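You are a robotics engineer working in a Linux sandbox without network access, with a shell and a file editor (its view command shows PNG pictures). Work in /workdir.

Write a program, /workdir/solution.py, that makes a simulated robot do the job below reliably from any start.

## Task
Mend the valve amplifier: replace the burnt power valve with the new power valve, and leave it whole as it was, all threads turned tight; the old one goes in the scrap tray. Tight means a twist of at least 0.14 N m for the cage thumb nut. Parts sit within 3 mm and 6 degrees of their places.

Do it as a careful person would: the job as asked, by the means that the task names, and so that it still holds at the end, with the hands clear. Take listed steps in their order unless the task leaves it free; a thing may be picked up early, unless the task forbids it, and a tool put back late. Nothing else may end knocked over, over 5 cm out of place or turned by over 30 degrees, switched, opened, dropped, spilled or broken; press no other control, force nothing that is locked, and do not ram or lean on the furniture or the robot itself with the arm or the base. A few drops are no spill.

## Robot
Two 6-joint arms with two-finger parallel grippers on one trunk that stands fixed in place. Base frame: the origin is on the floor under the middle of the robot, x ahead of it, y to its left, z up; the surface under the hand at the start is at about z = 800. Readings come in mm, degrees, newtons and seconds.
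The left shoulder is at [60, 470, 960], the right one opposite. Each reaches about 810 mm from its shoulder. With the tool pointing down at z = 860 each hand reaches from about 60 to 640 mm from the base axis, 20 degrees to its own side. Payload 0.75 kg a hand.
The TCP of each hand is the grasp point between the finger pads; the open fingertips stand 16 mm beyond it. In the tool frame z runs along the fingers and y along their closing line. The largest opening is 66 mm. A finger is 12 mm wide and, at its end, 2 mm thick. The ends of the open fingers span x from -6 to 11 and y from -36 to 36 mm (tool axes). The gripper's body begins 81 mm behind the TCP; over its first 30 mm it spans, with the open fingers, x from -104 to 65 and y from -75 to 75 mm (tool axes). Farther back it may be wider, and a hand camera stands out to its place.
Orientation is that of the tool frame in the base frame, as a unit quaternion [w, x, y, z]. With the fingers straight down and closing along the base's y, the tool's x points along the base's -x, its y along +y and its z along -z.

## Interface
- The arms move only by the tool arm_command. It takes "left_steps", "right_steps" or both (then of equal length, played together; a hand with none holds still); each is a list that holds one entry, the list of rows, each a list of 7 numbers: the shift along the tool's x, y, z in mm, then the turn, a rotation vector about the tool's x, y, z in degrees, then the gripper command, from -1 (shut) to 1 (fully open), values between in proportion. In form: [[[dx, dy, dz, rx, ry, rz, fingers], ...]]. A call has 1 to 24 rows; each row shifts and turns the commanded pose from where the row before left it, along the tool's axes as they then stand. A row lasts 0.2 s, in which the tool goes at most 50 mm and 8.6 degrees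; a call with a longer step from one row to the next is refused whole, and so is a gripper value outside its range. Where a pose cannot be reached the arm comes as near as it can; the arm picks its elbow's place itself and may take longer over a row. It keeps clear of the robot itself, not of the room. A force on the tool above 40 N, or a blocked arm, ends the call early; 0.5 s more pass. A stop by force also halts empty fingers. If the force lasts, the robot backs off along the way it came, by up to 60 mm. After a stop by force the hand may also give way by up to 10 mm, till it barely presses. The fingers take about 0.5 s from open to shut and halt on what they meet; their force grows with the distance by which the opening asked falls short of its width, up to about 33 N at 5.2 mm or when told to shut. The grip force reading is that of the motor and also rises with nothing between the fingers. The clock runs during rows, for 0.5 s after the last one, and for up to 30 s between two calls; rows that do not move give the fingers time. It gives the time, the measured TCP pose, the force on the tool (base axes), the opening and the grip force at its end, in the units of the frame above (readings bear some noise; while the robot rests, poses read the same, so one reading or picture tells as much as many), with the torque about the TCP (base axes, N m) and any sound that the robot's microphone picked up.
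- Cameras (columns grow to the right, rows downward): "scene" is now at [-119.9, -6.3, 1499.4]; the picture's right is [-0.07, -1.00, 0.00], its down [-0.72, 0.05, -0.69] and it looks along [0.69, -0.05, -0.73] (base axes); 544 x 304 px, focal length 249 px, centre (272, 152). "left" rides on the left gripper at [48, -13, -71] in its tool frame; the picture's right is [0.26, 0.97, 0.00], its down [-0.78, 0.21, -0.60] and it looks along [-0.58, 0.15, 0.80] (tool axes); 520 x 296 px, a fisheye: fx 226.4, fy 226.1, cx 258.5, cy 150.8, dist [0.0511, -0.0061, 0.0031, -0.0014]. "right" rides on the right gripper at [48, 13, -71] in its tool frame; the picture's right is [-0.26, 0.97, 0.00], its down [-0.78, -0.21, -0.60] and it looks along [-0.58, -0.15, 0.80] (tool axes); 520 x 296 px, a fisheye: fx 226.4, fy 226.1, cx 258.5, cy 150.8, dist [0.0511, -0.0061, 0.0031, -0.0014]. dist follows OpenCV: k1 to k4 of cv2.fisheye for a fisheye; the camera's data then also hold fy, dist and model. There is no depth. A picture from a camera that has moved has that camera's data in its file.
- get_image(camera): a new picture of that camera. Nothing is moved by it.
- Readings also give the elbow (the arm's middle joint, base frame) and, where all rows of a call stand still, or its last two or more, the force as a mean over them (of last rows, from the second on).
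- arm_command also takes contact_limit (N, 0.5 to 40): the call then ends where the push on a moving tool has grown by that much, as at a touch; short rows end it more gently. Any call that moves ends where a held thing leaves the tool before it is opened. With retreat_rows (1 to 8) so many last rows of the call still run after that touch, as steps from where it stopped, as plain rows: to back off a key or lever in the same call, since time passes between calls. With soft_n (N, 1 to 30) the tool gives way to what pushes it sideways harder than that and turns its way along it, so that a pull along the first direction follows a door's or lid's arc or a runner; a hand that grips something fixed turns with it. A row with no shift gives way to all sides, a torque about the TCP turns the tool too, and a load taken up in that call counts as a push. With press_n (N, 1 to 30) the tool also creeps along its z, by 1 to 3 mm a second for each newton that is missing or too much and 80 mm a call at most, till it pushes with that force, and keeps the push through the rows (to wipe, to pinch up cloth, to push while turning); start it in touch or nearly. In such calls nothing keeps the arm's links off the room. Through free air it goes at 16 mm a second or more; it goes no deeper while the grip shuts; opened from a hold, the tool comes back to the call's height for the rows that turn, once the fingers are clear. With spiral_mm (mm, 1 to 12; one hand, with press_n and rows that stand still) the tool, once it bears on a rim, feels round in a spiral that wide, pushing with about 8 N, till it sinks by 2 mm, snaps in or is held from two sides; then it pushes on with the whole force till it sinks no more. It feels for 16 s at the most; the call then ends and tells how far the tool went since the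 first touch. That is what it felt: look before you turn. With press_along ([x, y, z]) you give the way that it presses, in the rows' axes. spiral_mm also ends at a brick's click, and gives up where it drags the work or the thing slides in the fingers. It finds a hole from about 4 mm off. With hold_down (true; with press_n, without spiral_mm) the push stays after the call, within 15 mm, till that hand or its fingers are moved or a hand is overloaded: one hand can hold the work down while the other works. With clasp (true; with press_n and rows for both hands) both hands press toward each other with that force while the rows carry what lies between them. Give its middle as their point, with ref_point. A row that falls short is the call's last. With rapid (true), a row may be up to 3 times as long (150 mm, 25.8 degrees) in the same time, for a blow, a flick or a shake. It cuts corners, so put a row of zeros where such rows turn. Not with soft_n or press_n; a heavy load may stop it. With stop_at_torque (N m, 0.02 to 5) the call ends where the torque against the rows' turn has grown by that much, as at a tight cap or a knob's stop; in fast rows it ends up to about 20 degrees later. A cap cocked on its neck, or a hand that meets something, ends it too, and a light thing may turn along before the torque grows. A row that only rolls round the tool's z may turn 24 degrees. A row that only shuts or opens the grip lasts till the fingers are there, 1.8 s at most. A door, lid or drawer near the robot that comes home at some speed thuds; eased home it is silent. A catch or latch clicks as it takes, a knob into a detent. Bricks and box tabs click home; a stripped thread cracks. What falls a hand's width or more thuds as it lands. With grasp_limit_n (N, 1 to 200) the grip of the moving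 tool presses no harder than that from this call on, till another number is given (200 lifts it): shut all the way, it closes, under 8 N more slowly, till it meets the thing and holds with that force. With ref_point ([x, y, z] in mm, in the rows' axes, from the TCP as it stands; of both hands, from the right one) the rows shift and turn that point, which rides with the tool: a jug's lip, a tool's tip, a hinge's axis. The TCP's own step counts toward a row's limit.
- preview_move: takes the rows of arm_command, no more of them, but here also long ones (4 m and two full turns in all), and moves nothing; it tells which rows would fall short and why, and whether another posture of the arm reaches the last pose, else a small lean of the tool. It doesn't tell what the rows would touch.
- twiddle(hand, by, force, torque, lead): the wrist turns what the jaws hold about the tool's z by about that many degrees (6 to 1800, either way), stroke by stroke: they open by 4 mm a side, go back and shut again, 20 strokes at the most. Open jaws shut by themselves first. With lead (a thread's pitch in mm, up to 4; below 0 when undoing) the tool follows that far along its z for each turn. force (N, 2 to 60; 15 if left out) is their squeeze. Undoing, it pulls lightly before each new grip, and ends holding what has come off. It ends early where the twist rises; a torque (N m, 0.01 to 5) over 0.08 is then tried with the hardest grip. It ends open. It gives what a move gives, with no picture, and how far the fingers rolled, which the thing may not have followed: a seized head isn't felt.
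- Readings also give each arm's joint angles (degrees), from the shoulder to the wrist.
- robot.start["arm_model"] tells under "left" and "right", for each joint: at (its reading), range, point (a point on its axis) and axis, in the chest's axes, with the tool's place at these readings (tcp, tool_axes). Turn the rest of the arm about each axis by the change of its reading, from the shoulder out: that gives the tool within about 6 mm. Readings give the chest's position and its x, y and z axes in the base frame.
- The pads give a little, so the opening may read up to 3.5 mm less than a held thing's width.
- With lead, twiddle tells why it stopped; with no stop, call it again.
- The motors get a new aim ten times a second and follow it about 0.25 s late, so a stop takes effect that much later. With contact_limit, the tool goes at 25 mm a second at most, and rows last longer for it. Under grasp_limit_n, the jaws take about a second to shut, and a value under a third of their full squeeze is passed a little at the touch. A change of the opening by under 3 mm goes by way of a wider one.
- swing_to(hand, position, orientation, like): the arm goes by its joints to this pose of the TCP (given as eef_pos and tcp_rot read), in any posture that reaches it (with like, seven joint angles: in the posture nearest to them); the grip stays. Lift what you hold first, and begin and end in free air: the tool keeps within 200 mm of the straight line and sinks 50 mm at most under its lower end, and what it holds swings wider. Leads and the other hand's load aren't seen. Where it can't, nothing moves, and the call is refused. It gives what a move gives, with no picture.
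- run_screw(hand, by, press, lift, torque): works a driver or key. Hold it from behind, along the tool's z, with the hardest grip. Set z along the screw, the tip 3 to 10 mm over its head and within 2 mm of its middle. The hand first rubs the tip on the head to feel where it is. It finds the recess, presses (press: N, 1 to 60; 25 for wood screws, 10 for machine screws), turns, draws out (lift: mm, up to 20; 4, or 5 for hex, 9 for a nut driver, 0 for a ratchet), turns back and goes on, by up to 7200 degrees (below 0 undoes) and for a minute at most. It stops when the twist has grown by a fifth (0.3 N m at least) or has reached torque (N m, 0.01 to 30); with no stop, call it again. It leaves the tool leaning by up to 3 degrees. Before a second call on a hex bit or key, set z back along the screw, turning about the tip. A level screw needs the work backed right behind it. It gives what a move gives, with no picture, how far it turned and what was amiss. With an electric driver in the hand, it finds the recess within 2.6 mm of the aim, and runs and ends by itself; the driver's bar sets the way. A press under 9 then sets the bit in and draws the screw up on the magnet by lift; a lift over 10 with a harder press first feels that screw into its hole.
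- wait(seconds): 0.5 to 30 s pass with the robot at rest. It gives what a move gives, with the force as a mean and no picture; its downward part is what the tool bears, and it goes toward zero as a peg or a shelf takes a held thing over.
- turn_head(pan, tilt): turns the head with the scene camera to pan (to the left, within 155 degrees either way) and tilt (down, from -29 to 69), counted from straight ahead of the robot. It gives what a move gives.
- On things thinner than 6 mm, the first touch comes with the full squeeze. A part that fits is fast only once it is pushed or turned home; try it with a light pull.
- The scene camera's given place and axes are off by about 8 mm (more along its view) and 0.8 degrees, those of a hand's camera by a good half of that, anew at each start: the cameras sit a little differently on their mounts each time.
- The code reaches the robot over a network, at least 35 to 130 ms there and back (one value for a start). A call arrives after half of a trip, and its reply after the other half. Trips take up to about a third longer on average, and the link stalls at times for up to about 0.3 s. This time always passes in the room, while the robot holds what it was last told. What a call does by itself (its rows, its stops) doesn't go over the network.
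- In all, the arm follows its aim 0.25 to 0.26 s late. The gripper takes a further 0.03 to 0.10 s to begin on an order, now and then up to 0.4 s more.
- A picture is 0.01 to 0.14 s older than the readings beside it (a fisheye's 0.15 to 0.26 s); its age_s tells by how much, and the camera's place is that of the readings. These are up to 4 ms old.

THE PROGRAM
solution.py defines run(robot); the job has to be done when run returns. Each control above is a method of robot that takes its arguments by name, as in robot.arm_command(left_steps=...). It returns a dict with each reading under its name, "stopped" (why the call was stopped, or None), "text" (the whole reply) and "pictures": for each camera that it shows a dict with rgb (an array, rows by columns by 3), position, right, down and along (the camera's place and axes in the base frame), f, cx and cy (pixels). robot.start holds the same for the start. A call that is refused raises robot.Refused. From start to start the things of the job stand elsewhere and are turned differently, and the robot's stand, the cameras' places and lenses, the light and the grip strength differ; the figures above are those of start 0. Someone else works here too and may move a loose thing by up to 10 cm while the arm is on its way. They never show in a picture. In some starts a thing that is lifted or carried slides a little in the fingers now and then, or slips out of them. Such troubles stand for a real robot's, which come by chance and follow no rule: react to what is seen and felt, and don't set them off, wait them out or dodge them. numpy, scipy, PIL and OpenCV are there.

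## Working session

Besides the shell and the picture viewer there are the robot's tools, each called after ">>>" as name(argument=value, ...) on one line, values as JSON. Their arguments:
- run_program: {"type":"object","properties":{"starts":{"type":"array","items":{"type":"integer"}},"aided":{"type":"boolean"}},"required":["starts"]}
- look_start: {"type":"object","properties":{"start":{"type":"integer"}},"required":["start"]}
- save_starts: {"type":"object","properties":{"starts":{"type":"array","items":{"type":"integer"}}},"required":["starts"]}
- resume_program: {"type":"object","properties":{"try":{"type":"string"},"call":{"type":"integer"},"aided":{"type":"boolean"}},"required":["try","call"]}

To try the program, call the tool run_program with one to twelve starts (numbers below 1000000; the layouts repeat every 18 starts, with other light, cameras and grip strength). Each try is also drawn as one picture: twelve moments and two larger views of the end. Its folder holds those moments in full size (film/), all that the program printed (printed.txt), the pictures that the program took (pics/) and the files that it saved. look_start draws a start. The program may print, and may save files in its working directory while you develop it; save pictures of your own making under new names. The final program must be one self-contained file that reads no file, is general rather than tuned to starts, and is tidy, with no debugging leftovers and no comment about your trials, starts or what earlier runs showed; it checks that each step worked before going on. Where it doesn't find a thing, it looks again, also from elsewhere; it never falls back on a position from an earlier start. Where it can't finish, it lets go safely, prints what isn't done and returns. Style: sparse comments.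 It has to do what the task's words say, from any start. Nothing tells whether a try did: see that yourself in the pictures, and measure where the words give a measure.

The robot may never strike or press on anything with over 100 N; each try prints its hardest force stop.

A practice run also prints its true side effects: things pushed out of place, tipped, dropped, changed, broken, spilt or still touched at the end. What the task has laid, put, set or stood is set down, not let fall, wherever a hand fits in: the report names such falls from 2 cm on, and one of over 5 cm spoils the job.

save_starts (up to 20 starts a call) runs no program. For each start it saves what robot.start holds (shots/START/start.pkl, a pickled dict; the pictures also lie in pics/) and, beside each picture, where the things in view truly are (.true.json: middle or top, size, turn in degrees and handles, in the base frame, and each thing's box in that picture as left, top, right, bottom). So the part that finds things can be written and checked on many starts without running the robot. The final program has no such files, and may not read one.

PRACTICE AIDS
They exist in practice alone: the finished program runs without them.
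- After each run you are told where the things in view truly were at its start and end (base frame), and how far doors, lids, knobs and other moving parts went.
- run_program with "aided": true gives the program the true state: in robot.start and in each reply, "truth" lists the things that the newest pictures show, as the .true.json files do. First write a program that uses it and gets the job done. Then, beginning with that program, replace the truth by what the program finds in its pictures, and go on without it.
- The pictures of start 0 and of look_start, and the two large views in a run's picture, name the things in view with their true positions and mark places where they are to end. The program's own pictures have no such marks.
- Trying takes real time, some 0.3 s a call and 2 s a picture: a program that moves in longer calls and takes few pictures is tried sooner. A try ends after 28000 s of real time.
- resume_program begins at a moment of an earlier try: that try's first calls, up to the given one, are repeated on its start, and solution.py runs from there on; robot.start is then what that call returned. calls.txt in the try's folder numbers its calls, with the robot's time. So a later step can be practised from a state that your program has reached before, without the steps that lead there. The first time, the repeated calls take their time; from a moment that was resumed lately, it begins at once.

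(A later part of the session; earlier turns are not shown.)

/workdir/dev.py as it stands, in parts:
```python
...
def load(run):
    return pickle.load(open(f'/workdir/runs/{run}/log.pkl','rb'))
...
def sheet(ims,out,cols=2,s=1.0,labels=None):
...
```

```bash
cd /workdir; cat src/x_common.py src/x_log.py src/x_peck.py src/x_exp6.py dev.py
```

```text
def begin(robot):
    arms = {s: Arm(robot, s) for s in SIDES}
    c = np.array(truth(robot.start, 'valve cage')[0]['centre']); c[2] = 0
    for s, sg in (('right', -1), ('left', 1)):
        a = arms[s]
        a.swing(a.kin.inverse(pose((230, 330 * sg, 1100), DOWN)))
        a.nominal_stand = pose(-c)
        note(s, 'fingers', a.find_fingers(), a.errors[12:15], np.degrees(a.errors[15:]), a.found.share, a.found.count)
    return arms
def hand(p, yaw=0, tilt=0):
    return pose(p, rot(EZ, yaw) @ rot(EY, -tilt) @ DOWN)
WHOLE = AMPLIFIER + CAGE + placed(NUT, pose((0, 88, FOOT))) + placed(NUT, pose((0, -88, FOOT)))
def show(a, goal, tag=''):
    note('[%d]' % a.robot.n, tag, 'err', a.tool[:3, 3] - goal[:3, 3], np.degrees(log(a.tool[:3, :3] @ goal[:3, :3].T)), 'sag', a.sag, 'band', a.band, 'F', a.force, a.torque, a.opening)
RESUME = None
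def roll(T, d): return T @ pose(R=rot(EZ, d))
WHOLE = [copy.copy(s) for s in WHOLE]; WHOLE[2].weight = 0.5
def nuts(): return [t['centre'] + [t['yaw']] for t in truth([e for e in LOG if e['kind'] == 'call' and e['name'] == 'get_image'][-1]['r'], 'cage thumb nut')]


import os, pickle, traceback, time
np.set_printoptions(precision=2, suppress=True, linewidth=200)
LOG = []
STATE = {}
def snapshot():
    return pickle.dumps({k: {a: b for a, b in vars(o).items() if a not in ('robot', 'reply', 'kin', 'found', 'arms')} for k, o in LIVE.items()})
def restore(k, o):
    vars(o).update(pickle.loads(pickle.load(open('/workdir/runs/%s/state.pkl' % RESUME[0], 'rb'))[RESUME[1]])[k])
_init = Arm.__init__
def init(self, robot, side):
    if RESUME:
        now = robot.start; robot.start = pickle.load(open('/workdir/runs/%s/log.pkl' % RESUME[0], 'rb'))['start']
        _init(self, robot, side); FIRST.append(robot.start); robot.start = now
        if os.path.exists('/workdir/runs/%s/state.pkl' % RESUME[0]): restore(side, self)
    else:
        _init(self, robot, side)
    LIVE[side] = self
Arm.__init__ = init
LIVE = {}
FIRST = []
OUT = open("notes.txt", "w")
def note(*a):
    print(*a, file=OUT, flush=True)
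def truth(r, name):
    t = r['truth']; t = t['things'] if isinstance(t, dict) else t
    return [x for x in t if x['name'] == name and 'centre' in x]
class Proxy:
    def __init__(s, robot):
        s._r = robot; s.start = robot.start; s.Refused = robot.Refused; s.n = RESUME[1] if RESUME else 0
    def __getattr__(s, name):
        def call(**kw):
            STATE[s.n] = snapshot()
            r = getattr(s._r, name)(**kw); s.n += 1
            LOG.append(dict(kind='call', n=s.n, name=name, kw=kw, r=r))
            if r.get('stopped'): note('  [%d] STOPPED' % s.n, r['stopped'])
            return r
        return call
_look = Arm.look
def look(self, *a, **k):
    v = _look(self, *a, **k)
    LOG.append(dict(kind='look', n=self.robot.n, side=self.side, T=v.T, tool=self.tool, mount=self.mount(self.errors), errors=self.errors.copy(), opening=self.opening, sure=v.sure, stand=self.stand(self.errors), q=self.q))
    note('  [%d] look' % self.robot.n, self.side, v.sure, v.sure and (self.found.count, round(self.found.share, 2), self.found.T[:3, :3] @ self.tool[:3, 3] + self.found.T[:3, 3] - self.tool[:3, 3]))
    return v
Arm.look = look
_run = run
def run(robot):
    p = Proxy(robot)
    try:
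        _run(p)
    except Exception:
        note(traceback.format_exc()); print(traceback.format_exc()[-600:])
    finally:
        note('calls', p.n, 'cpu', time.process_time(), 'clock', max(e['r'].get('clock') or 0 for e in LOG if e['kind'] == 'call'))
        STATE[p.n] = snapshot(); pickle.dump(STATE, open('state.pkl', 'wb'))
        pickle.dump(dict(start=FIRST[0] if FIRST else robot.start, log=LOG), open('log.pkl', 'wb'))
def shifted(T, dx=0, dy=0, dz=0): return pose((dx, dy, dz)) @ T
def where(name): return [t['centre'] + [t['yaw'], t['tilt']] for t in truth([e for e in LOG if e['kind'] == 'call' and e['name'] == 'get_image'][-1]['r'], name)]
def sink(a, mm):
    q = a.q.copy(); rate = -a.kin.jacobian(q)[2, 1] * np.pi / 180
    return a.follow([q + np.eye(6)[1] * mm / rate * t for t in (0.2, 0.4, 0.6, 0.8, 1)], free=False)
def aim(a, goal, tip, within=0.35):
    a.move(goal, step=8)
    for k in range(14):
        e = apply(a.tool, tip) - apply(goal, tip)
        if np.hypot(*e[:2]) < within and abs(e[2]) < 1.2: break
        a.follow([a.joints(goal, a.q)])
    return k
def tiperr(a, G, tip): return apply(a.tool, tip) - apply(G, tip)
def shifted(T, dx=0, dy=0, dz=0): return pose((dx, dy, dz)) @ T
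def over(x, y, z): return hand((x, y, z), -90 * np.sign(y))
def strokes(a, way, count, squeeze):
    C, loose, tight = a.command, 27 / 33 - 1, squeeze / 33 - 1
    turns = [-16] + [-16, -15.7, 0, 15.7, 16, 15.8, 0, -15.8] * count + [0, 0, 0, 0]
    jaws = [loose] + ([loose] + [tight] * 4 + [loose] * 3) * count + [loose] * 4
    turns[-6:-4] = [8, 0.1]
    return a.send([roll(C, way * d) for d in turns], jaws)
def rise(a, y, guess):
    T = pose((0, y, FOOT + guess))
    v = a.look(AMPLIFIER + CAGE, placed(NUT, T))
    f = fit([(v, AMPLIFIER + CAGE + v.others[1:])], NUT, T, T[:3, 3], spread((0.4, 0.4, 3), 0.1), (6, 4, 3, 2.5))
    note('nut', f.T[:3, 3] - (0, y, FOOT), round(f.share, 2), f.count, nuts())
    return f.T[2, 3] - FOOT
def undo(a, y):
    a.travel(over(0, y, 1000)); a.look(WHOLE); a.grip(30)
    a.move(over(0, y, 900), within=1); h = rise(a, y, 0)
    for k in range(30):
        G = over(0, y, 878 + h); a.move(G, step=5, within=0.7); show(a, G)
        if h > 4:
            a.grip(0); G = a.tool
            for dz in (3, 6):
                a.lean_on(shifted(G, dz=dz)); show(a, G, 'pull')
                if a.force[2] < -7: break
            else:
                break
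            a.lean_on(G); a.grip(27); G = over(0, y, 878 + h); a.move(G, step=5, within=0.7)
        n = 12 if h < 3.8 else 4
        note(strokes(a, -1, n, 17)); show(a, G, 'strokes'); h = rise(a, y, h + n * 0.06)
    a.move(over(0, y, 896), step=5); a.move(over(36, y, 894), step=10); a.move(over(36, y, 878), step=5, within=1); a.look(AMPLIFIER + CAGE)
    for z in (875, 873.5, 872): 
        G = over(36, y, z); a.lean_on(G); show(a, G, 'set')
        if a.force[2] > 5: break
    a.grip(30); a.move(over(36, y, 900), step=8); a.look(AMPLIFIER + CAGE); note(nuts())
    a.move(hand((0, y + np.sign(y) * 6, 905), -90 * np.sign(y)) if abs(y) else 0); a.look(AMPLIFIER + CAGE)
    a.move(over(0, y, 1000))
def run(robot):
    arms = begin(robot)
    L, R = arms['left'], arms['right']
    L.travel(hand((-40, 60, 1050))); L.look(WHOLE)
    undo(L, 88)
    L.travel(hand((-125, 250, 1100)))
    R.travel(hand((-60, -120, 1030))); R.look(WHOLE)
    undo(R, -88)
    R.travel(hand((-125, -410, 1100)))
import pickle,numpy as np,cv2
from PIL import Image
np.set_printoptions(precision=2,suppress=True,linewidth=200)
def load(run):
    return pickle.load(open(f'/workdir/runs/{run}/log.pkl','rb'))
def pics(run,tag=None,side=None):
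    return [e for e in load(run)['log'] if e['kind']=='pic' and (tag is None or e['tag'].startswith(tag)) and (side is None or e['cam']==side)]
def sheet(ims,out,cols=2,s=1.0,labels=None):
    ims=[cv2.resize(i,None,fx=s,fy=s,interpolation=cv2.INTER_CUBIC) if s!=1 else i.copy() for i in ims]
    h,w=max(i.shape[0] for i in ims),max(i.shape[1] for i in ims)
    W=np.zeros((h*((len(ims)+cols-1)//cols),w*cols,3),np.uint8)
    for k,i in enumerate(ims):
        i=np.ascontiguousarray(i if i.ndim==3 else np.dstack([i]*3))
        cv2.putText(i,str(labels[k] if labels else k),(3,14),0,0.45,(0,255,255),1)
        W[(k//cols)*h:(k//cols)*h+i.shape[0],(k%cols)*w:(k%cols)*w+i.shape[1]]=i
    Image.fromarray(W).save('/workdir/tmp/'+out)
def grid(im,s,box=None,step=20,gamma=1.0):
    l,t,r,b=box or (0,0,im.shape[1],im.shape[0])
    im=(255*(np.asarray(im,float)/255)**gamma).astype(np.uint8)
    o=cv2.resize(im[t:b,l:r],None,fx=s,fy=s,interpolation=cv2.INTER_CUBIC)
    for x in range(-(-l//step)*step,r,step):
        cv2.putText(o,str(x),(int((x-l+.5)*s)-10,o.shape[0]-4),0,0.35,(0,255,255),1)
        for y in range(-(-t//step)*step,b,step): cv2.circle(o,(int((x-l+.5)*s),int((y-t+.5)*s)),1,(0,255,255),-1)
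    for y in range(-(-t//step)*step,b,step): cv2.putText(o,str(y),(2,int((y-t+.5)*s)+4),0,0.35,(0,255,255),1)
    return o
def overlay(g,view,solids,others=[],s=3,span=3,gamma=0.7,box=None):
    im=(255*(view.rgb/255)**gamma).astype(np.uint8)
    o=cv2.resize(im,None,fx=s,fy=s,interpolation=cv2.INTER_CUBIC)
    e=g['visible_edges'](view,solids,others)
    if len(e.points):
        off,q=g['find_edges'](view,e,span)
        for p,a,b in zip(view.project(e.points),off,q):
            c=(0,255,0) if b>0.2 and abs(a)<1 else (255,160,0) if b>0.2 else (255,0,255)
            cv2.circle(o,(int(((p[0]+.5)*s-.5)*8),int(((p[1]+.5)*s-.5)*8)),8,c,-1,cv2.LINE_AA,3)
    if box is not None:
        l,t,r,b=[int(x*s) for x in box]; o=o[max(t,0):b,max(l,0):r]
    return o
def src(*names):
    return ''.join(open(f'/workdir/src/{n}.py').read() for n in names)
def calls(run): return [e for e in load(run)['log'] if e['kind']=='call']
def images(run,lo=0,hi=10**9,cam=None):
    return [(e['n'],e['kw']['camera'],e['r']['pictures'][e['kw']['camera']]) for e in calls(run) if e['name']=='get_image' and lo<=e['n']<=hi and cam in(None,e['kw']['camera'])]
def shots(run,ns,cols=3,s=1.0,box=None,gamma=0.8,out='a.png'):
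    I={n:p['rgb'] for n,c,p in images(run)}
    ns=[n for n in ns if n in I]
    f=lambda i:(255*(i/255.)**gamma).astype(np.uint8)
    sheet([f(I[n] if box is None else I[n][box[1]:box[3],box[0]:box[2]]) for n in ns],out,cols,s,ns)
def looks(g,run):
    L=load(run)['log']; I={e['n']:e['r']['pictures'][e['kw']['camera']] for e in L if e['kind']=='call' and e['name']=='get_image'}
    out={}
    for e in L:
        if e['kind']=='look':
            v=g['View'](I[e['n']]); v.T=e['T']; v.e=e; v.tool=e['T']@g['inv'](e['mount']); v.hand=g['placed'](g['fingers'](e['opening']),v.tool); out[e['n']]=v
    return out
def rect(g,v,O,u,w,size,s=6,step=10,gamma=0.6):
    """picture rectified on the plane O + a*u (right) + b*w (up)"""
    a=(np.arange(int(size[0]*s))+.5)/s-size[0]/2; b=size[1]/2-(np.arange(int(size[1]*s))+.5)/s
    P=np.array(O,float)+a[None,:,None]*np.array(u,float)+b[:,None,None]*np.array(w,float)
    px=v.project(P); im=g['sample'](v.rgb,px)*v.shows(px)[...,None]; im=np.ascontiguousarray((255*(im/255)**gamma).astype(np.uint8))
    for k in np.arange(-(size[0]//2//step)*step,size[0]/2,step):
        for j in np.arange(-(size[1]//2//step)*step,size[1]/2,step):
            cv2.circle(im,(int((k+size[0]/2)*s),int((size[1]/2-j)*s)),2 if k==0 or j==0 else 1,(255,0,0) if k==0 and j==0 else (0,255,255),-1)
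    return im
def views(g,run):
    """every hand picture of a run, posed by the arm's state just after it"""
    D=load(run); S=pickle.load(open(f'/workdir/runs/{run}/state.pkl','rb')); out={}
    L={e['n']:e for e in D['log'] if e['kind']=='look'}
    class R: start=D['start']
    arms={s:g['Arm'](R,s) for s in g['SIDES']}
    for e in D['log']:
        if e['kind']=='call' and e['name']=='get_image' and e['kw']['camera']!='scene' and e['n'] in S:
            s=e['kw']['camera']; a=arms[s]; vars(a).update(pickle.loads(S[e['n']])[s])
            v=g['View'](e['r']['pictures'][s]); v.mount=a.mount(a.errors); v.T=L[e['n']]['T'] if e['n'] in L else a.tool@v.mount
            v.tool=v.T@g['inv'](v.mount); v.opening=a.opening; v.hand=g['placed'](g['fingers'](a.opening),v.tool); v.truth=e['r'].get('truth'); v.side=s; v.n=e['n']; v.stand=a.stand(a.errors)
            out[e['n']]=v
    return out
```

```bash
cd /workdir; cat ampfit2.py | head -80; cat cagefit.py | head -70; cat src/x_exp7.py src/x_exp8.py src/x_exp9.py src/x_exp10.py; ls runs; ls shots/0 shots/0/pics; cat shots/0/pics/*scene*.true.json | head -c 5000
```

```text
from dev import *
from shapefit import shapefit
exec(src('a_base','b_cam','c_fit','d_things','e_arm'))
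G=globals()
W=views(G,'011_start0'); V=views(G,'013_start0')
def capsule(r,z0,z1,colour,x,y,weight=1): 
    a=np.radians([0,20,40,60,75]); return Solid(np.vstack([ring(r,z0,x,y)]+[ring(r*np.cos(t),z1-r+r*np.sin(t),x,y) for t in a]+[[(x,y,z1)]]),colour,0,weight)
def can(x,y,z,r):
    return Solid(np.vstack([ring(r*np.cos(t),h,a,b,12) for a in (x[0]+r,x[1]-r) for b in (y[0]+r,y[1]-r) for t,h in ((0,z[0]),(0,z[1]-r),(0.8,z[1]-0.28*r),(1.4,z[1]))]),'dark')
def amp(p,arg):
    x0,x1,hy,deck,rad,tx0,tx1,ty0,ty1,tt,tr,sr,st,hr,br,bt,gr,gt=p
    S=GROUND+[AMPLIFIER[2],box((x0,x1),(-hy,hy),(BOARD,deck),'cream',rad),box((x0+0.1,x0+1.1),(-99.8,99.8),(813.4,847.3),'dark'),
      can((tx0,tx1),(ty0,ty1),(deck,tt),tr),can((tx0,tx1),(-ty1,-ty0),(deck,tt),tr)]
    for y in SOCKETS:
        S.append(drum(sr,(850,st),'white',0,y))
        if y>0 or arg:
            S.append(drum(br,(st,bt),'red',0,y)); S.append(capsule(gr,bt,gt,'dark' if y<0 else None,0,y,0))
        else: S.append(drum(hr,(st-1,st+0.05),'dark',0,y))
    return S
PARKED=[drum(11,(852,867),None,36,y,0) for y in STUDS]
p0=[-46.9,85.3,104.4,852.3,4,33.6,81.9,4.1,51.7,897.9,6,16.8,865.4,4,14.9,884,13,934]
groups=[]
for v,arg in [(W[n],1) for n in (306,308,310,314,319)]+[(V[n],0) for n in (341,343,345,350,352)]:
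    piv=np.array([0,0,860.]); oth=v.hand+PARKED
    f=fit([(v,oth)],amp(p0,arg),np.eye(4),piv,spread(2,1),(6,4,3))
    groups.append(dict(T0=f.T,pivot=piv,prior=spread(2,1),scenes=[(v,arg,oth)]))
p,sd=shapefit(G,amp,p0,[1,1,.5,.2,1,1,1,1,1,1,1,1,.5,1,1,2,0,0],groups,(4,3,3,2.5,2.5))
print(p,sd)
ims=[];st=[]
for g_ in groups:
    v,arg,oth=g_['scenes'][0]; T=twist(g_['x'],g_['pivot'])@g_['T0']; print(v.n,apply(T,(0,0,860))-(0,0,860),np.degrees(log(T[:3,:3])),g_['rms'],g_['n'])
    if v.n in (306,343,345,314,341):
        for y in STUDS:
            if v.shows(v.project(apply(T,(0,y,861)))): st.append(rect(G,v,apply(T,(0,y,861)),-T[:3,1],T[:3,0],(20,20),14,1))
    if v.n in (306,310,341,343,345,308): ims.append(overlay(G,v,placed(amp(p,arg),T),oth,s=2.5,box=(110,0,420,230)))
sheet(ims[:6],'a.png',2)

sheet(st,'b.png',4)
BODY=[box((-40,35),(-75,75),(-140,-81),'dark'),box((-104,-30),(-26,26),(-135,-81),'dark'),box((30,66),(-25,25),(-111,-66),'dark'),drum(35,(-200,-140),'dark')]
ims=[]
for n in (350,352,354):
    v=V[n]; S=pickle.loads(pickle.load(open('runs/013_start0/state.pkl','rb'))[n])['left']
    class R: start=load('013_start0')['start']
    a=Arm(R,'left'); vars(a).update(S)
    im=cv2.resize((255*(v.rgb/255)**0.5).astype(np.uint8),None,fx=5,fy=5,interpolation=cv2.INTER_CUBIC)
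    for s_ in placed(BODY+fingers(26),a.tool):
        for p_ in v.project(s_.outline(v.T[:3,3],0.008)[0]): cv2.circle(im,(int(p_[0]*5+2),int(p_[1]*5+2)),1,(0,255,0),-1)
    ims.append(im[600:,950:1750])
sheet(ims,'c.png',3)
from dev import *
from shapefit import shapefit
exec(src('a_base','b_cam','c_fit','d_things','e_arm'))
G=globals()
W=views(G,'011_start0')
def cage(p,arg=None):
    hx,hy,w,h,top,fw,fl,ft,hr,hb=p
    S=[]
    for z in ((0,hb),(top-h,top)):
        for s in (-1,1):
            S.append(box(sorted((s*hx,s*(hx-w))),(-hy,hy),z,'dark')); S.append(box((-hx,hx),sorted((s*hy,s*(hy-w))),z,'dark'))
    for s in (-1,1):
        S.append(box((-fw,fw),sorted((s*(hy-1),s*fl)),(0,ft),'dark'))
    return S
T0=pose((350-353,275-80,BOARD),rot(EZ,90))
p0=[26,52,3,6,94,11,100,4,3.2,6]
groups=[]
for n in (295,297,299,301,303,306,308):
    v=W[n]; piv=np.array([0,195,850.])
    f=fit([(v,GROUND+v.hand)],[box((-26,26),(-52,52),(0,94),'dark')]+cage(p0)[8:],T0,piv,spread(3,1.5),(8,6,4,3))
    print(n,f.T[:3,3],np.degrees(log(f.T[:3,:3])),f.share,f.count)
    groups.append(dict(T0=f.T,pivot=piv,prior=spread(2,1),scenes=[(v,0,GROUND+v.hand)]))
p,sd=shapefit(G,cage,p0,[1,1,1,1,0.2,1,0.3,1,0,1],groups,(4,3,3,2.5,2.5))
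print(p,sd)
ims=[]
for g_ in groups:
    v=g_['scenes'][0][0]; T=twist(g_['x'],g_['pivot'])@g_['T0']; print(v.n,T[:3,3],np.degrees(log(T[:3,:3])),g_['rms'],g_['n'])
    ims.append(overlay(G,v,placed(cage(p),T),GROUND+v.hand,s=3,box=(150,0,380,296)))
    if v.n in(301,303): ims.append(rect(G,v,apply(T,(0,88,4)),T[:3,0],T[:3,1],(30,30),20,1))
sheet(ims[:6],'a.png',3)
RESUME = ('010_start0', 253)
def shifted(T, dx=0, dy=0, dz=0): return pose((dx, dy, dz)) @ T
def where(name): return [t['centre'] + [t['yaw'], t['tilt']] for t in truth([e for e in LOG if e['kind'] == 'call' and e['name'] == 'get_image'][-1]['r'], name)]
TUBES = [drum(15, (852, 934), None, 0, y, 0) for y in SOCKETS]
PARKED = [drum(11, (852, 867), None, 36, y, 0) for y in STUDS]
def run(robot):
    L, R = Arm(robot, 'left'), Arm(robot, 'right')
    L.swing(L.q); R.swing(R.q)
    L.grip(66)
    L.travel(hand((0, 30, 1020), -90)); L.look(AMPLIFIER + CAGE, PARKED)
    L.move(hand((0, -3, 975), -90), within=1); L.look(AMPLIFIER + CAGE, PARKED)
    G = hand((0, -3, 936), -90)
    L.move(G, step=10, within=0.7); L.look(AMPLIFIER + CAGE, PARKED); L.move(G, within=0.7); show(L, G, 'at cage')
    L.grip(0); show(L, G, 'gripped'); L.look(AMPLIFIER + CAGE, PARKED); note(where('valve cage'))
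    G = L.tool
    for dz in (3, 6, 9, 14):
        L.lean_on(shifted(G, dz=dz)); show(L, G, 'lift')
    L.picture(); note(where('valve cage'))
    L.move(shifted(G, dz=95), step=10); show(L, G, 'up'); L.picture(); note(where('valve cage'), where('valve amplifier'))
    L.move(hand((5, 195, 1030), 0), step=25); L.picture(); note(where('valve cage'))
    z = 936 - DECK + BOARD
    L.move(hand((5, 195, z + 8), 0), step=15, within=1)
    for dz in (4, 2, 0, -2, -4):
        G = hand((5, 195, z + dz), 0); L.lean_on(G); show(L, G, 'set')
        if L.force[2] > 6: break
    L.grip(66); L.picture(); note(where('valve cage'))
    L.move(hand((5, 195, 950), 0)); L.picture()
    L.move(hand((-85, 195, 950), 0)); L.picture()
    L.move(hand((-85, 195, 860), 0)); L.picture()
    L.move(hand((-85, 195, 835), 0)); L.picture()
    L.move(hand((-85, 195, 1000), 0))
    L.move(hand((0, 30, 1000), 0)); L.look(AMPLIFIER, PARKED + TUBES)
    L.move(hand((-40, 0, 960), 0, 40)); L.look(AMPLIFIER, PARKED + TUBES)
    L.move(hand((-45, -20, 900), 0, 40)); L.look(AMPLIFIER, PARKED + TUBES)
    L.move(hand((-40, 0, 990), 0, 40))
    L.move(hand((0, -30, 980), -90, 0), within=1); L.look(AMPLIFIER, PARKED + TUBES)
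    G = hand((0, -30, 915), -90, 0)
    L.move(G, step=10, within=0.7); L.look(AMPLIFIER, PARKED + TUBES); L.move(G, within=0.7); show(L, G, 'at valve')
    L.grip(0, grasp_limit_n=15); show(L, G, 'gripped'); L.picture(); note(where('burnt power valve'))
    G = L.tool
    for dz in (2, 4, 6, 8, 10, 13, 16, 20, 25):
        L.lean_on(shifted(G, dz=dz)); show(L, G, 'pull')
        if dz in (4, 8, 13, 25): L.picture(); note(where('burnt power valve'), where('valve amplifier'))
RESUME = ('011_start0', 337)
def shifted(T, dx=0, dy=0, dz=0): return pose((dx, dy, dz)) @ T
def where(name): return [t['centre'] + [t['yaw'], t['tilt']] for t in truth([e for e in LOG if e['kind'] == 'call' and e['name'] == 'get_image'][-1]['r'], name)]
TUBES = [drum(15, (852, 934), None, 0, 27, 0), drum(16, (852, 868), None, 0, -27, 0)]
PARKED = [drum(11, (852, 867), None, 36, y, 0) for y in STUDS]
def run(robot):
    L, R = Arm(robot, 'left'), Arm(robot, 'right')
    L.move(hand((0, -30, 1030), -90)); L.move(hand((-60, 130, 1060), -90))
    R.travel(hand((-40, -100, 1020), 90)); R.look(AMPLIFIER, PARKED + TUBES)
    R.move(hand((0, -45, 950), 45, 15)); R.look(AMPLIFIER, PARKED + TUBES)
    R.move(hand((0, -38, 895), 45, 10)); R.look(AMPLIFIER, PARKED + TUBES)
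    R.move(hand((-10, -50, 990), 45, 15))
    R.move(hand((-70, -120, 1000), 90, 0)); R.move(hand((-70, -110, 960), 90, 55))
    L.move(hand((-60, -10, 1040), -90, 0)); R.picture(); note(where('burnt power valve'))
    L.move(hand((-60, -10, 1040), -90, 45)); R.picture(); note(where('burnt power valve'))
    L.move(hand((-60, 20, 1010), -90, 80)); R.picture(); note(where('burnt power valve'))
    L.move(hand((-60, 20, 1050), -90, 0))
    R.move(hand((-70, -200, 1020), 90, 0)); R.travel(hand((-125, -410, 1100)))
    for yaw, dx in ((-90, 0), (-45, 0), (0, 0), (-90, 1.5), (-90, 3)):
        L.move(hand((0, -30, 960), -90)); L.look(AMPLIFIER, PARKED + TUBES)
        G = pose((dx, -27, 0), rot(EZ, yaw + 90)) @ hand((0, -3, 915), -90, 0)
        L.move(shifted(G, dz=20), step=10, within=0.6); show(L, shifted(G, dz=20), 'over')
        for dz in (14, 11, 8, 6, 4, 2, 0, -2, -4):
            L.lean_on(shifted(G, dz=dz)); show(L, G, 'push %s %s' % (yaw, dx))
            if L.force[2] > 14: break
        L.picture(); note(where('burnt power valve'), where('valve amplifier'))
        for dz in (0, 1, 2, 3, 5):
            L.lean_on(shifted(L.tool, dz=1.5)); show(L, G, 'pull')
        L.move(shifted(G, dz=30), step=10)
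RESUME = ('011_start0', 337)
def run(robot):
    L = Arm(robot, 'left')
    G = hand((-0.12, -30 + 0.22, 915 - 0.23), -90); tip = apply(inv(G), (0, -27, 855))
    for dx, dy in ((0, 0), (1, 0), (-1, 0), (0, 1), (0, -1), (1.6, 0), (-1.6, 0), (0, 1.6), (0, -1.6), (2.2, 0), (-2.2, 0), (0, 2.2), (0, -2.2)):
        k = aim(L, shifted(G, dx, dy, 14), tip); a = tiperr(L, G, tip)
        sink(L, 7); note((dx, dy), k, a, tiperr(L, G, tip), L.force, L.reply['text'].count('sound'))
        L.move(shifted(L.tool, dz=14 - tiperr(L, G, tip)[2]), step=5)
    aim(L, shifted(G, 0, 0, 14), tip)
    for dz in (7, 2, 0, -1, -2, -3, -4, -6, -8, -10, -13):
        L.lean_on(shifted(G, dz=dz)); note(dz, tiperr(L, G, tip), L.force)
    L.picture(); note(where('burnt power valve'), where('valve amplifier'))
RESUME = ('011_start0', 277)
def run(robot):
    L = Arm(robot, 'left')
    G = L.tool; tips = apply(inv(G), [(0, -88, DECK), (0, 88, DECK)])
    L.move(shifted(G, dz=13), step=5)
    for dx, dy, yaw in ((0, 0, 0), (0.8, 0, 0), (-0.8, 0, 0), (0, 0.8, 0), (0, -0.8, 0), (1.4, 0, 0), (-1.4, 0, 0), (0, 1.4, 0), (0, -1.4, 0), (0, 0, 0.9), (0, 0, -0.9), (2, 0, 0), (0, 2, 0), (-2, 0, 0), (0, -2, 0), (0.8, 0, 0.6), (0, 0, 0)):
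        P = pose((dx, dy, 0), rot(EZ, yaw)) @ G
        L.move(shifted(P, dz=12), step=5, within=0.45); a = tiperr(L, G, tips).ravel()
        L.lean_on(shifted(P, dz=4)); note((dx, dy, yaw), a, tiperr(L, G, tips).ravel(), L.force)
        L.move(shifted(L.tool, dz=12 - tiperr(L, G, tips)[:, 2].mean()), step=5)
        if dx == 0 and dy < 0: L.picture(); note(where('valve cage'), where('valve amplifier'))
    L.picture(); note(where('valve cage'), where('valve amplifier'))
002_start1
003_start0
004_start0
005_start0
005_start14
005_start16
006_start0
007_start0
008_start0
009_start0
009_start1
009_start3
010_start0
011_start0
012_start0
013_start0
014_start0
015_start0
shots/0:
pics
start.pkl

shots/0/pics:
000_left.json
000_left.png
000_left.true.json
000_right.json
000_right.png
000_right.true.json
000_scene.json
000_scene.png
000_scene.true.json
{"time_s": 0.0, "things": [{"name": "valve cage", "centre": [355.0, 80.0, 900.0], "size": [200.0, 52.0, 94.0], "yaw": -90.0, "tilt": 0, "foot_top_z": [853.0, 947.0], "box": [204, 157, 267, 191]}, {"name": "power valve", "centre": [355.0, 107.0, 895.0], "size": [30.0, 30.0, 79.0], "yaw": -90.0, "tilt": 0, "foot_top_z": [855.0, 934.0], "box": [220, 165, 231, 185]}, {"name": "power valve", "centre": [490.0, -143.0, 839.0], "size": [30.0, 30.0, 79.0], "yaw": 159.0, "tilt": 0, "foot_top_z": [800.0, 879.0], "box": [293, 143, 302, 160]}, {"name": "cage thumb nut", "centre": [355.0, 168.0, 864.0], "size": [22.0, 22.0, 14.0], "yaw": -90.0, "tilt": 0, "foot_top_z": [857.0, 871.0], "box": [203, 179, 211, 186]}, {"name": "cage thumb nut", "centre": [355.0, -8.0, 864.0], "size": [22.0, 22.0, 14.0], "yaw": -90.0, "tilt": 0, "foot_top_z": [857.0, 871.0], "box": [259, 175, 266, 183]}, {"name": "burnt power valve", "centre": [355.0, 53.0, 895.0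], "size": [30.0, 30.0, 79.0], "yaw": -90.0, "tilt": 0, "foot_top_z": [855.0, 934.0], "box": [238, 164, 248, 184]}, {"name": "scrap tray", "top": [352.0, -142.0, 813.0], "size": [110.0, 80.0], "yaw": 121.0}, {"name": "valve amplifier", "centre": [375.0, 80.0, 854.0], "size": [210.0, 132.0, 90.0], "yaw": -90.0, "tilt": 0, "foot_top_z": [809.0, 899.0], "box": [201, 155, 269, 204]}, {"name": "amplifier service board", "centre": [360.0, 80.0, 812.0], "size": [540.0, 220.0, 25.0], "yaw": -90.0, "tilt": 0, "foot_top_z": [800.0, 825.0], "box": [146, 161, 323, 227]}, {"name": "scrap tray", "centre": [352.0, -142.0, 821.0], "size": [120.0, 90.0, 25.0], "yaw": 121.0, "tilt": 0, "foot_top_z": [809.0, 834.0], "box": [282, 168, 325, 204]}, {"name": "pickup bobbin", "centre": [525.0, 90.0, 807.0], "size": [70.0, 18.0, 14.0], "yaw": -87.0, "tilt": 0, "foot_top_z": [800.0, 814.0], "box": [226, 151, 245, 157]}, {"name": "cell tester", "centre": [550.0, 230.0, 814.0], "size": [85.0, 90.0, 28.0], "yaw": -90.0, "tilt": 0, "foot_top_z": [800.0, 828.0], "box": [186, 141, 210, 161]}, {"name": "pickup bobbin", "centre": [575.0, 90.0, 807.0], "size": [70.0, 18.0, 14.0], "yaw": -88.0, "tilt": 0, "foot_top_z": [800.0, 814.0], "box": [227, 142, 245, 149]}, {"name": "guitar bridge", "centre": [530.0, -25.0, 806.0], "size": [70.0, 22.0, 13.0], "yaw": -90.0, "tilt": 0, "foot_top_z": [800.0, 813.0], "box": [256, 149, 275, 155]}, {"name": "jack plug", "centre": [518.0, 350.0, 807.0], "size": [14.0, 14.0, 62.0], "yaw": -90.0, "tilt": 90, "foot_top_z": [800.0, 814.0], "box": [163, 151, 169, 166]}, {"name": "pick punch lever", "centre": [553.0, -250.0, 880.0], "handles": [[495.0, -250.0, 890.0]], "moves": "turns", "axis": [0.0, -1.0, 0.0], "pivot": [645.0, -250.0, 878.0], "now": -0.0, "shut_open": [0.0, 10.0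], "box": [323, 127, 335, 146]}]}
```

View /workdir/start0/pics/000_scene.png

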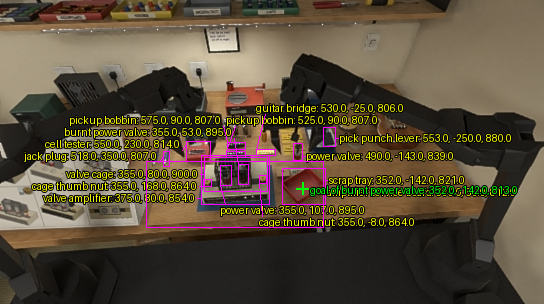

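```bash
cd /workdir; cat > t.py <<'E'
from dev import *
ims=[]
for s in range(18):
    S=pickle.load(open(f'shots/{s}/start.pkl','rb'))
    print(s,S['left_eef_pos'],S['right_eef_pos'],S['left_joint angles'][4:],S['right_joint angles'][4:],S.get('head pan, tilt'))
    if s in (1,4,8,12,13,17): ims.append(S['pictures']['scene']['rgb'][70:260,100:450])
sheet(ims,'a.png',2,2,[1,4,8,12,13,17])
print(list(S))
E
python3 t.py
```

```text
0 [319.1, 154.8, 1045.4] [276.1, -90.1, 1084.3] [0.0, 90.5, 50.5] [0.1, 101.1, 60.3] [-4.1, 46.5]
1 [320.6, 328.0, 1131.5] [396.0, -471.0, 1037.2] [0.0, 103.2, 28.6] [-0.1, 85.4, -0.2] [-2.2, 52.8]
2 [279.3, 78.8, 1076.2] [312.2, -168.2, 1092.5] [0.0, 100.8, 60.6] [0.0, 98.8, 50.1] [-6.1, 65.3]
3 [355.1, 221.3, 1045.2] [285.1, -52.8, 1043.3] [0.0, 89.2, 40.0] [0.0, 97.3, 61.7] [10.7, 39.7]
4 [308.6, 173.3, 1082.7] [286.4, -45.7, 1075.1] [0.0, 96.4, 50.0] [0.0, 105.9, 61.7] [13.4, 45.2]
5 [283.2, 64.2, 1044.2] [261.6, -125.5, 1102.7] [0.0, 96.1, 61.1] [0.0, 101.5, 59.7] [-8.6, 53.3]
6 [340.8, 242.9, 1045.2] [335.4, -113.8, 1044.3] [-0.1, 88.0, 38.8] [-0.1, 94.4, 52.3] [-13.3, 56.2]
7 [299.5, 189.7, 1107.8] [283.7, -62.0, 1076.1] [0.0, 100.3, 49.4] [0.1, 103.1, 61.1] [10.0, 52.9]
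8 [306.2, 178.5, 1068.8] [341.0, -95.4, 1043.2] [0.0, 93.3, 49.8] [0.0, 96.8, 53.1] [9.3, 57.5]
9 [299.1, 293.4, 1144.4] [288.3, -28.9, 1042.9] [0.0, 105.6, 36.4] [0.0, 101.6, 62.5] [11.3, 53.0]
10 [342.1, 93.3, 1043.5] [314.7, -162.2, 1046.0] [-0.1, 97.1, 53.2] [0.1, 90.0, 50.2] [10.7, 50.7]
11 [310.3, 171.7, 1103.3] [283.6, -60.9, 1072.5] [0.0, 100.7, 49.9] [0.0, 102.7, 61.3] [19.0, 44.4]
12 [315.8, 274.6, 1161.0] [289.3, -22.4, 1043.5] [0.1, 109.6, 37.2] [0.0, 102.9, 62.7] [-8.0, 39.7]
13 [353.1, 225.2, 1073.6] [283.1, -61.6, 1043.2] [0.0, 94.4, 39.8] [0.0, 96.3, 61.2] [11.3, 62.6]
14 [320.4, 150.7, 1045.0] [328.6, -132.4, 1045.2] [0.1, 90.9, 50.6] [0.2, 92.4, 51.3] [-11.0, 47.6]
15 [329.3, 130.9, 1044.1] [340.0, -98.8, 1043.4] [0.0, 92.7, 51.5] [-0.1, 96.3, 52.9] [11.3, 59.2]
16 [328.6, 131.1, 1044.1] [327.3, -133.7, 1045.0] [0.1, 92.5, 51.5] [0.1, 92.4, 51.3] [2.5, 59.1]
17 [285.0, 54.2, 1043.3] [313.7, -164.4, 1103.7] [0.0, 97.4, 61.5] [0.0, 101.3, 50.2] [-24.5, 43.8]
['stopped', 'text', 'clock', 'left_eef_pos', 'left_tcp_rot', 'left_wrist_force', 'left_torque', 'left_opening', 'left_grip_force', 'left_joint angles', 'left_elbow', 'right_eef_pos', 'right_tcp_rot', 'right_wrist_force', 'right_torque', 'right_opening', 'right_grip_force', 'right_joint angles', 'right_elbow', 'chest position', 'chest axes', 'head pan, tilt', 'pictures', 'arm_model']
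```

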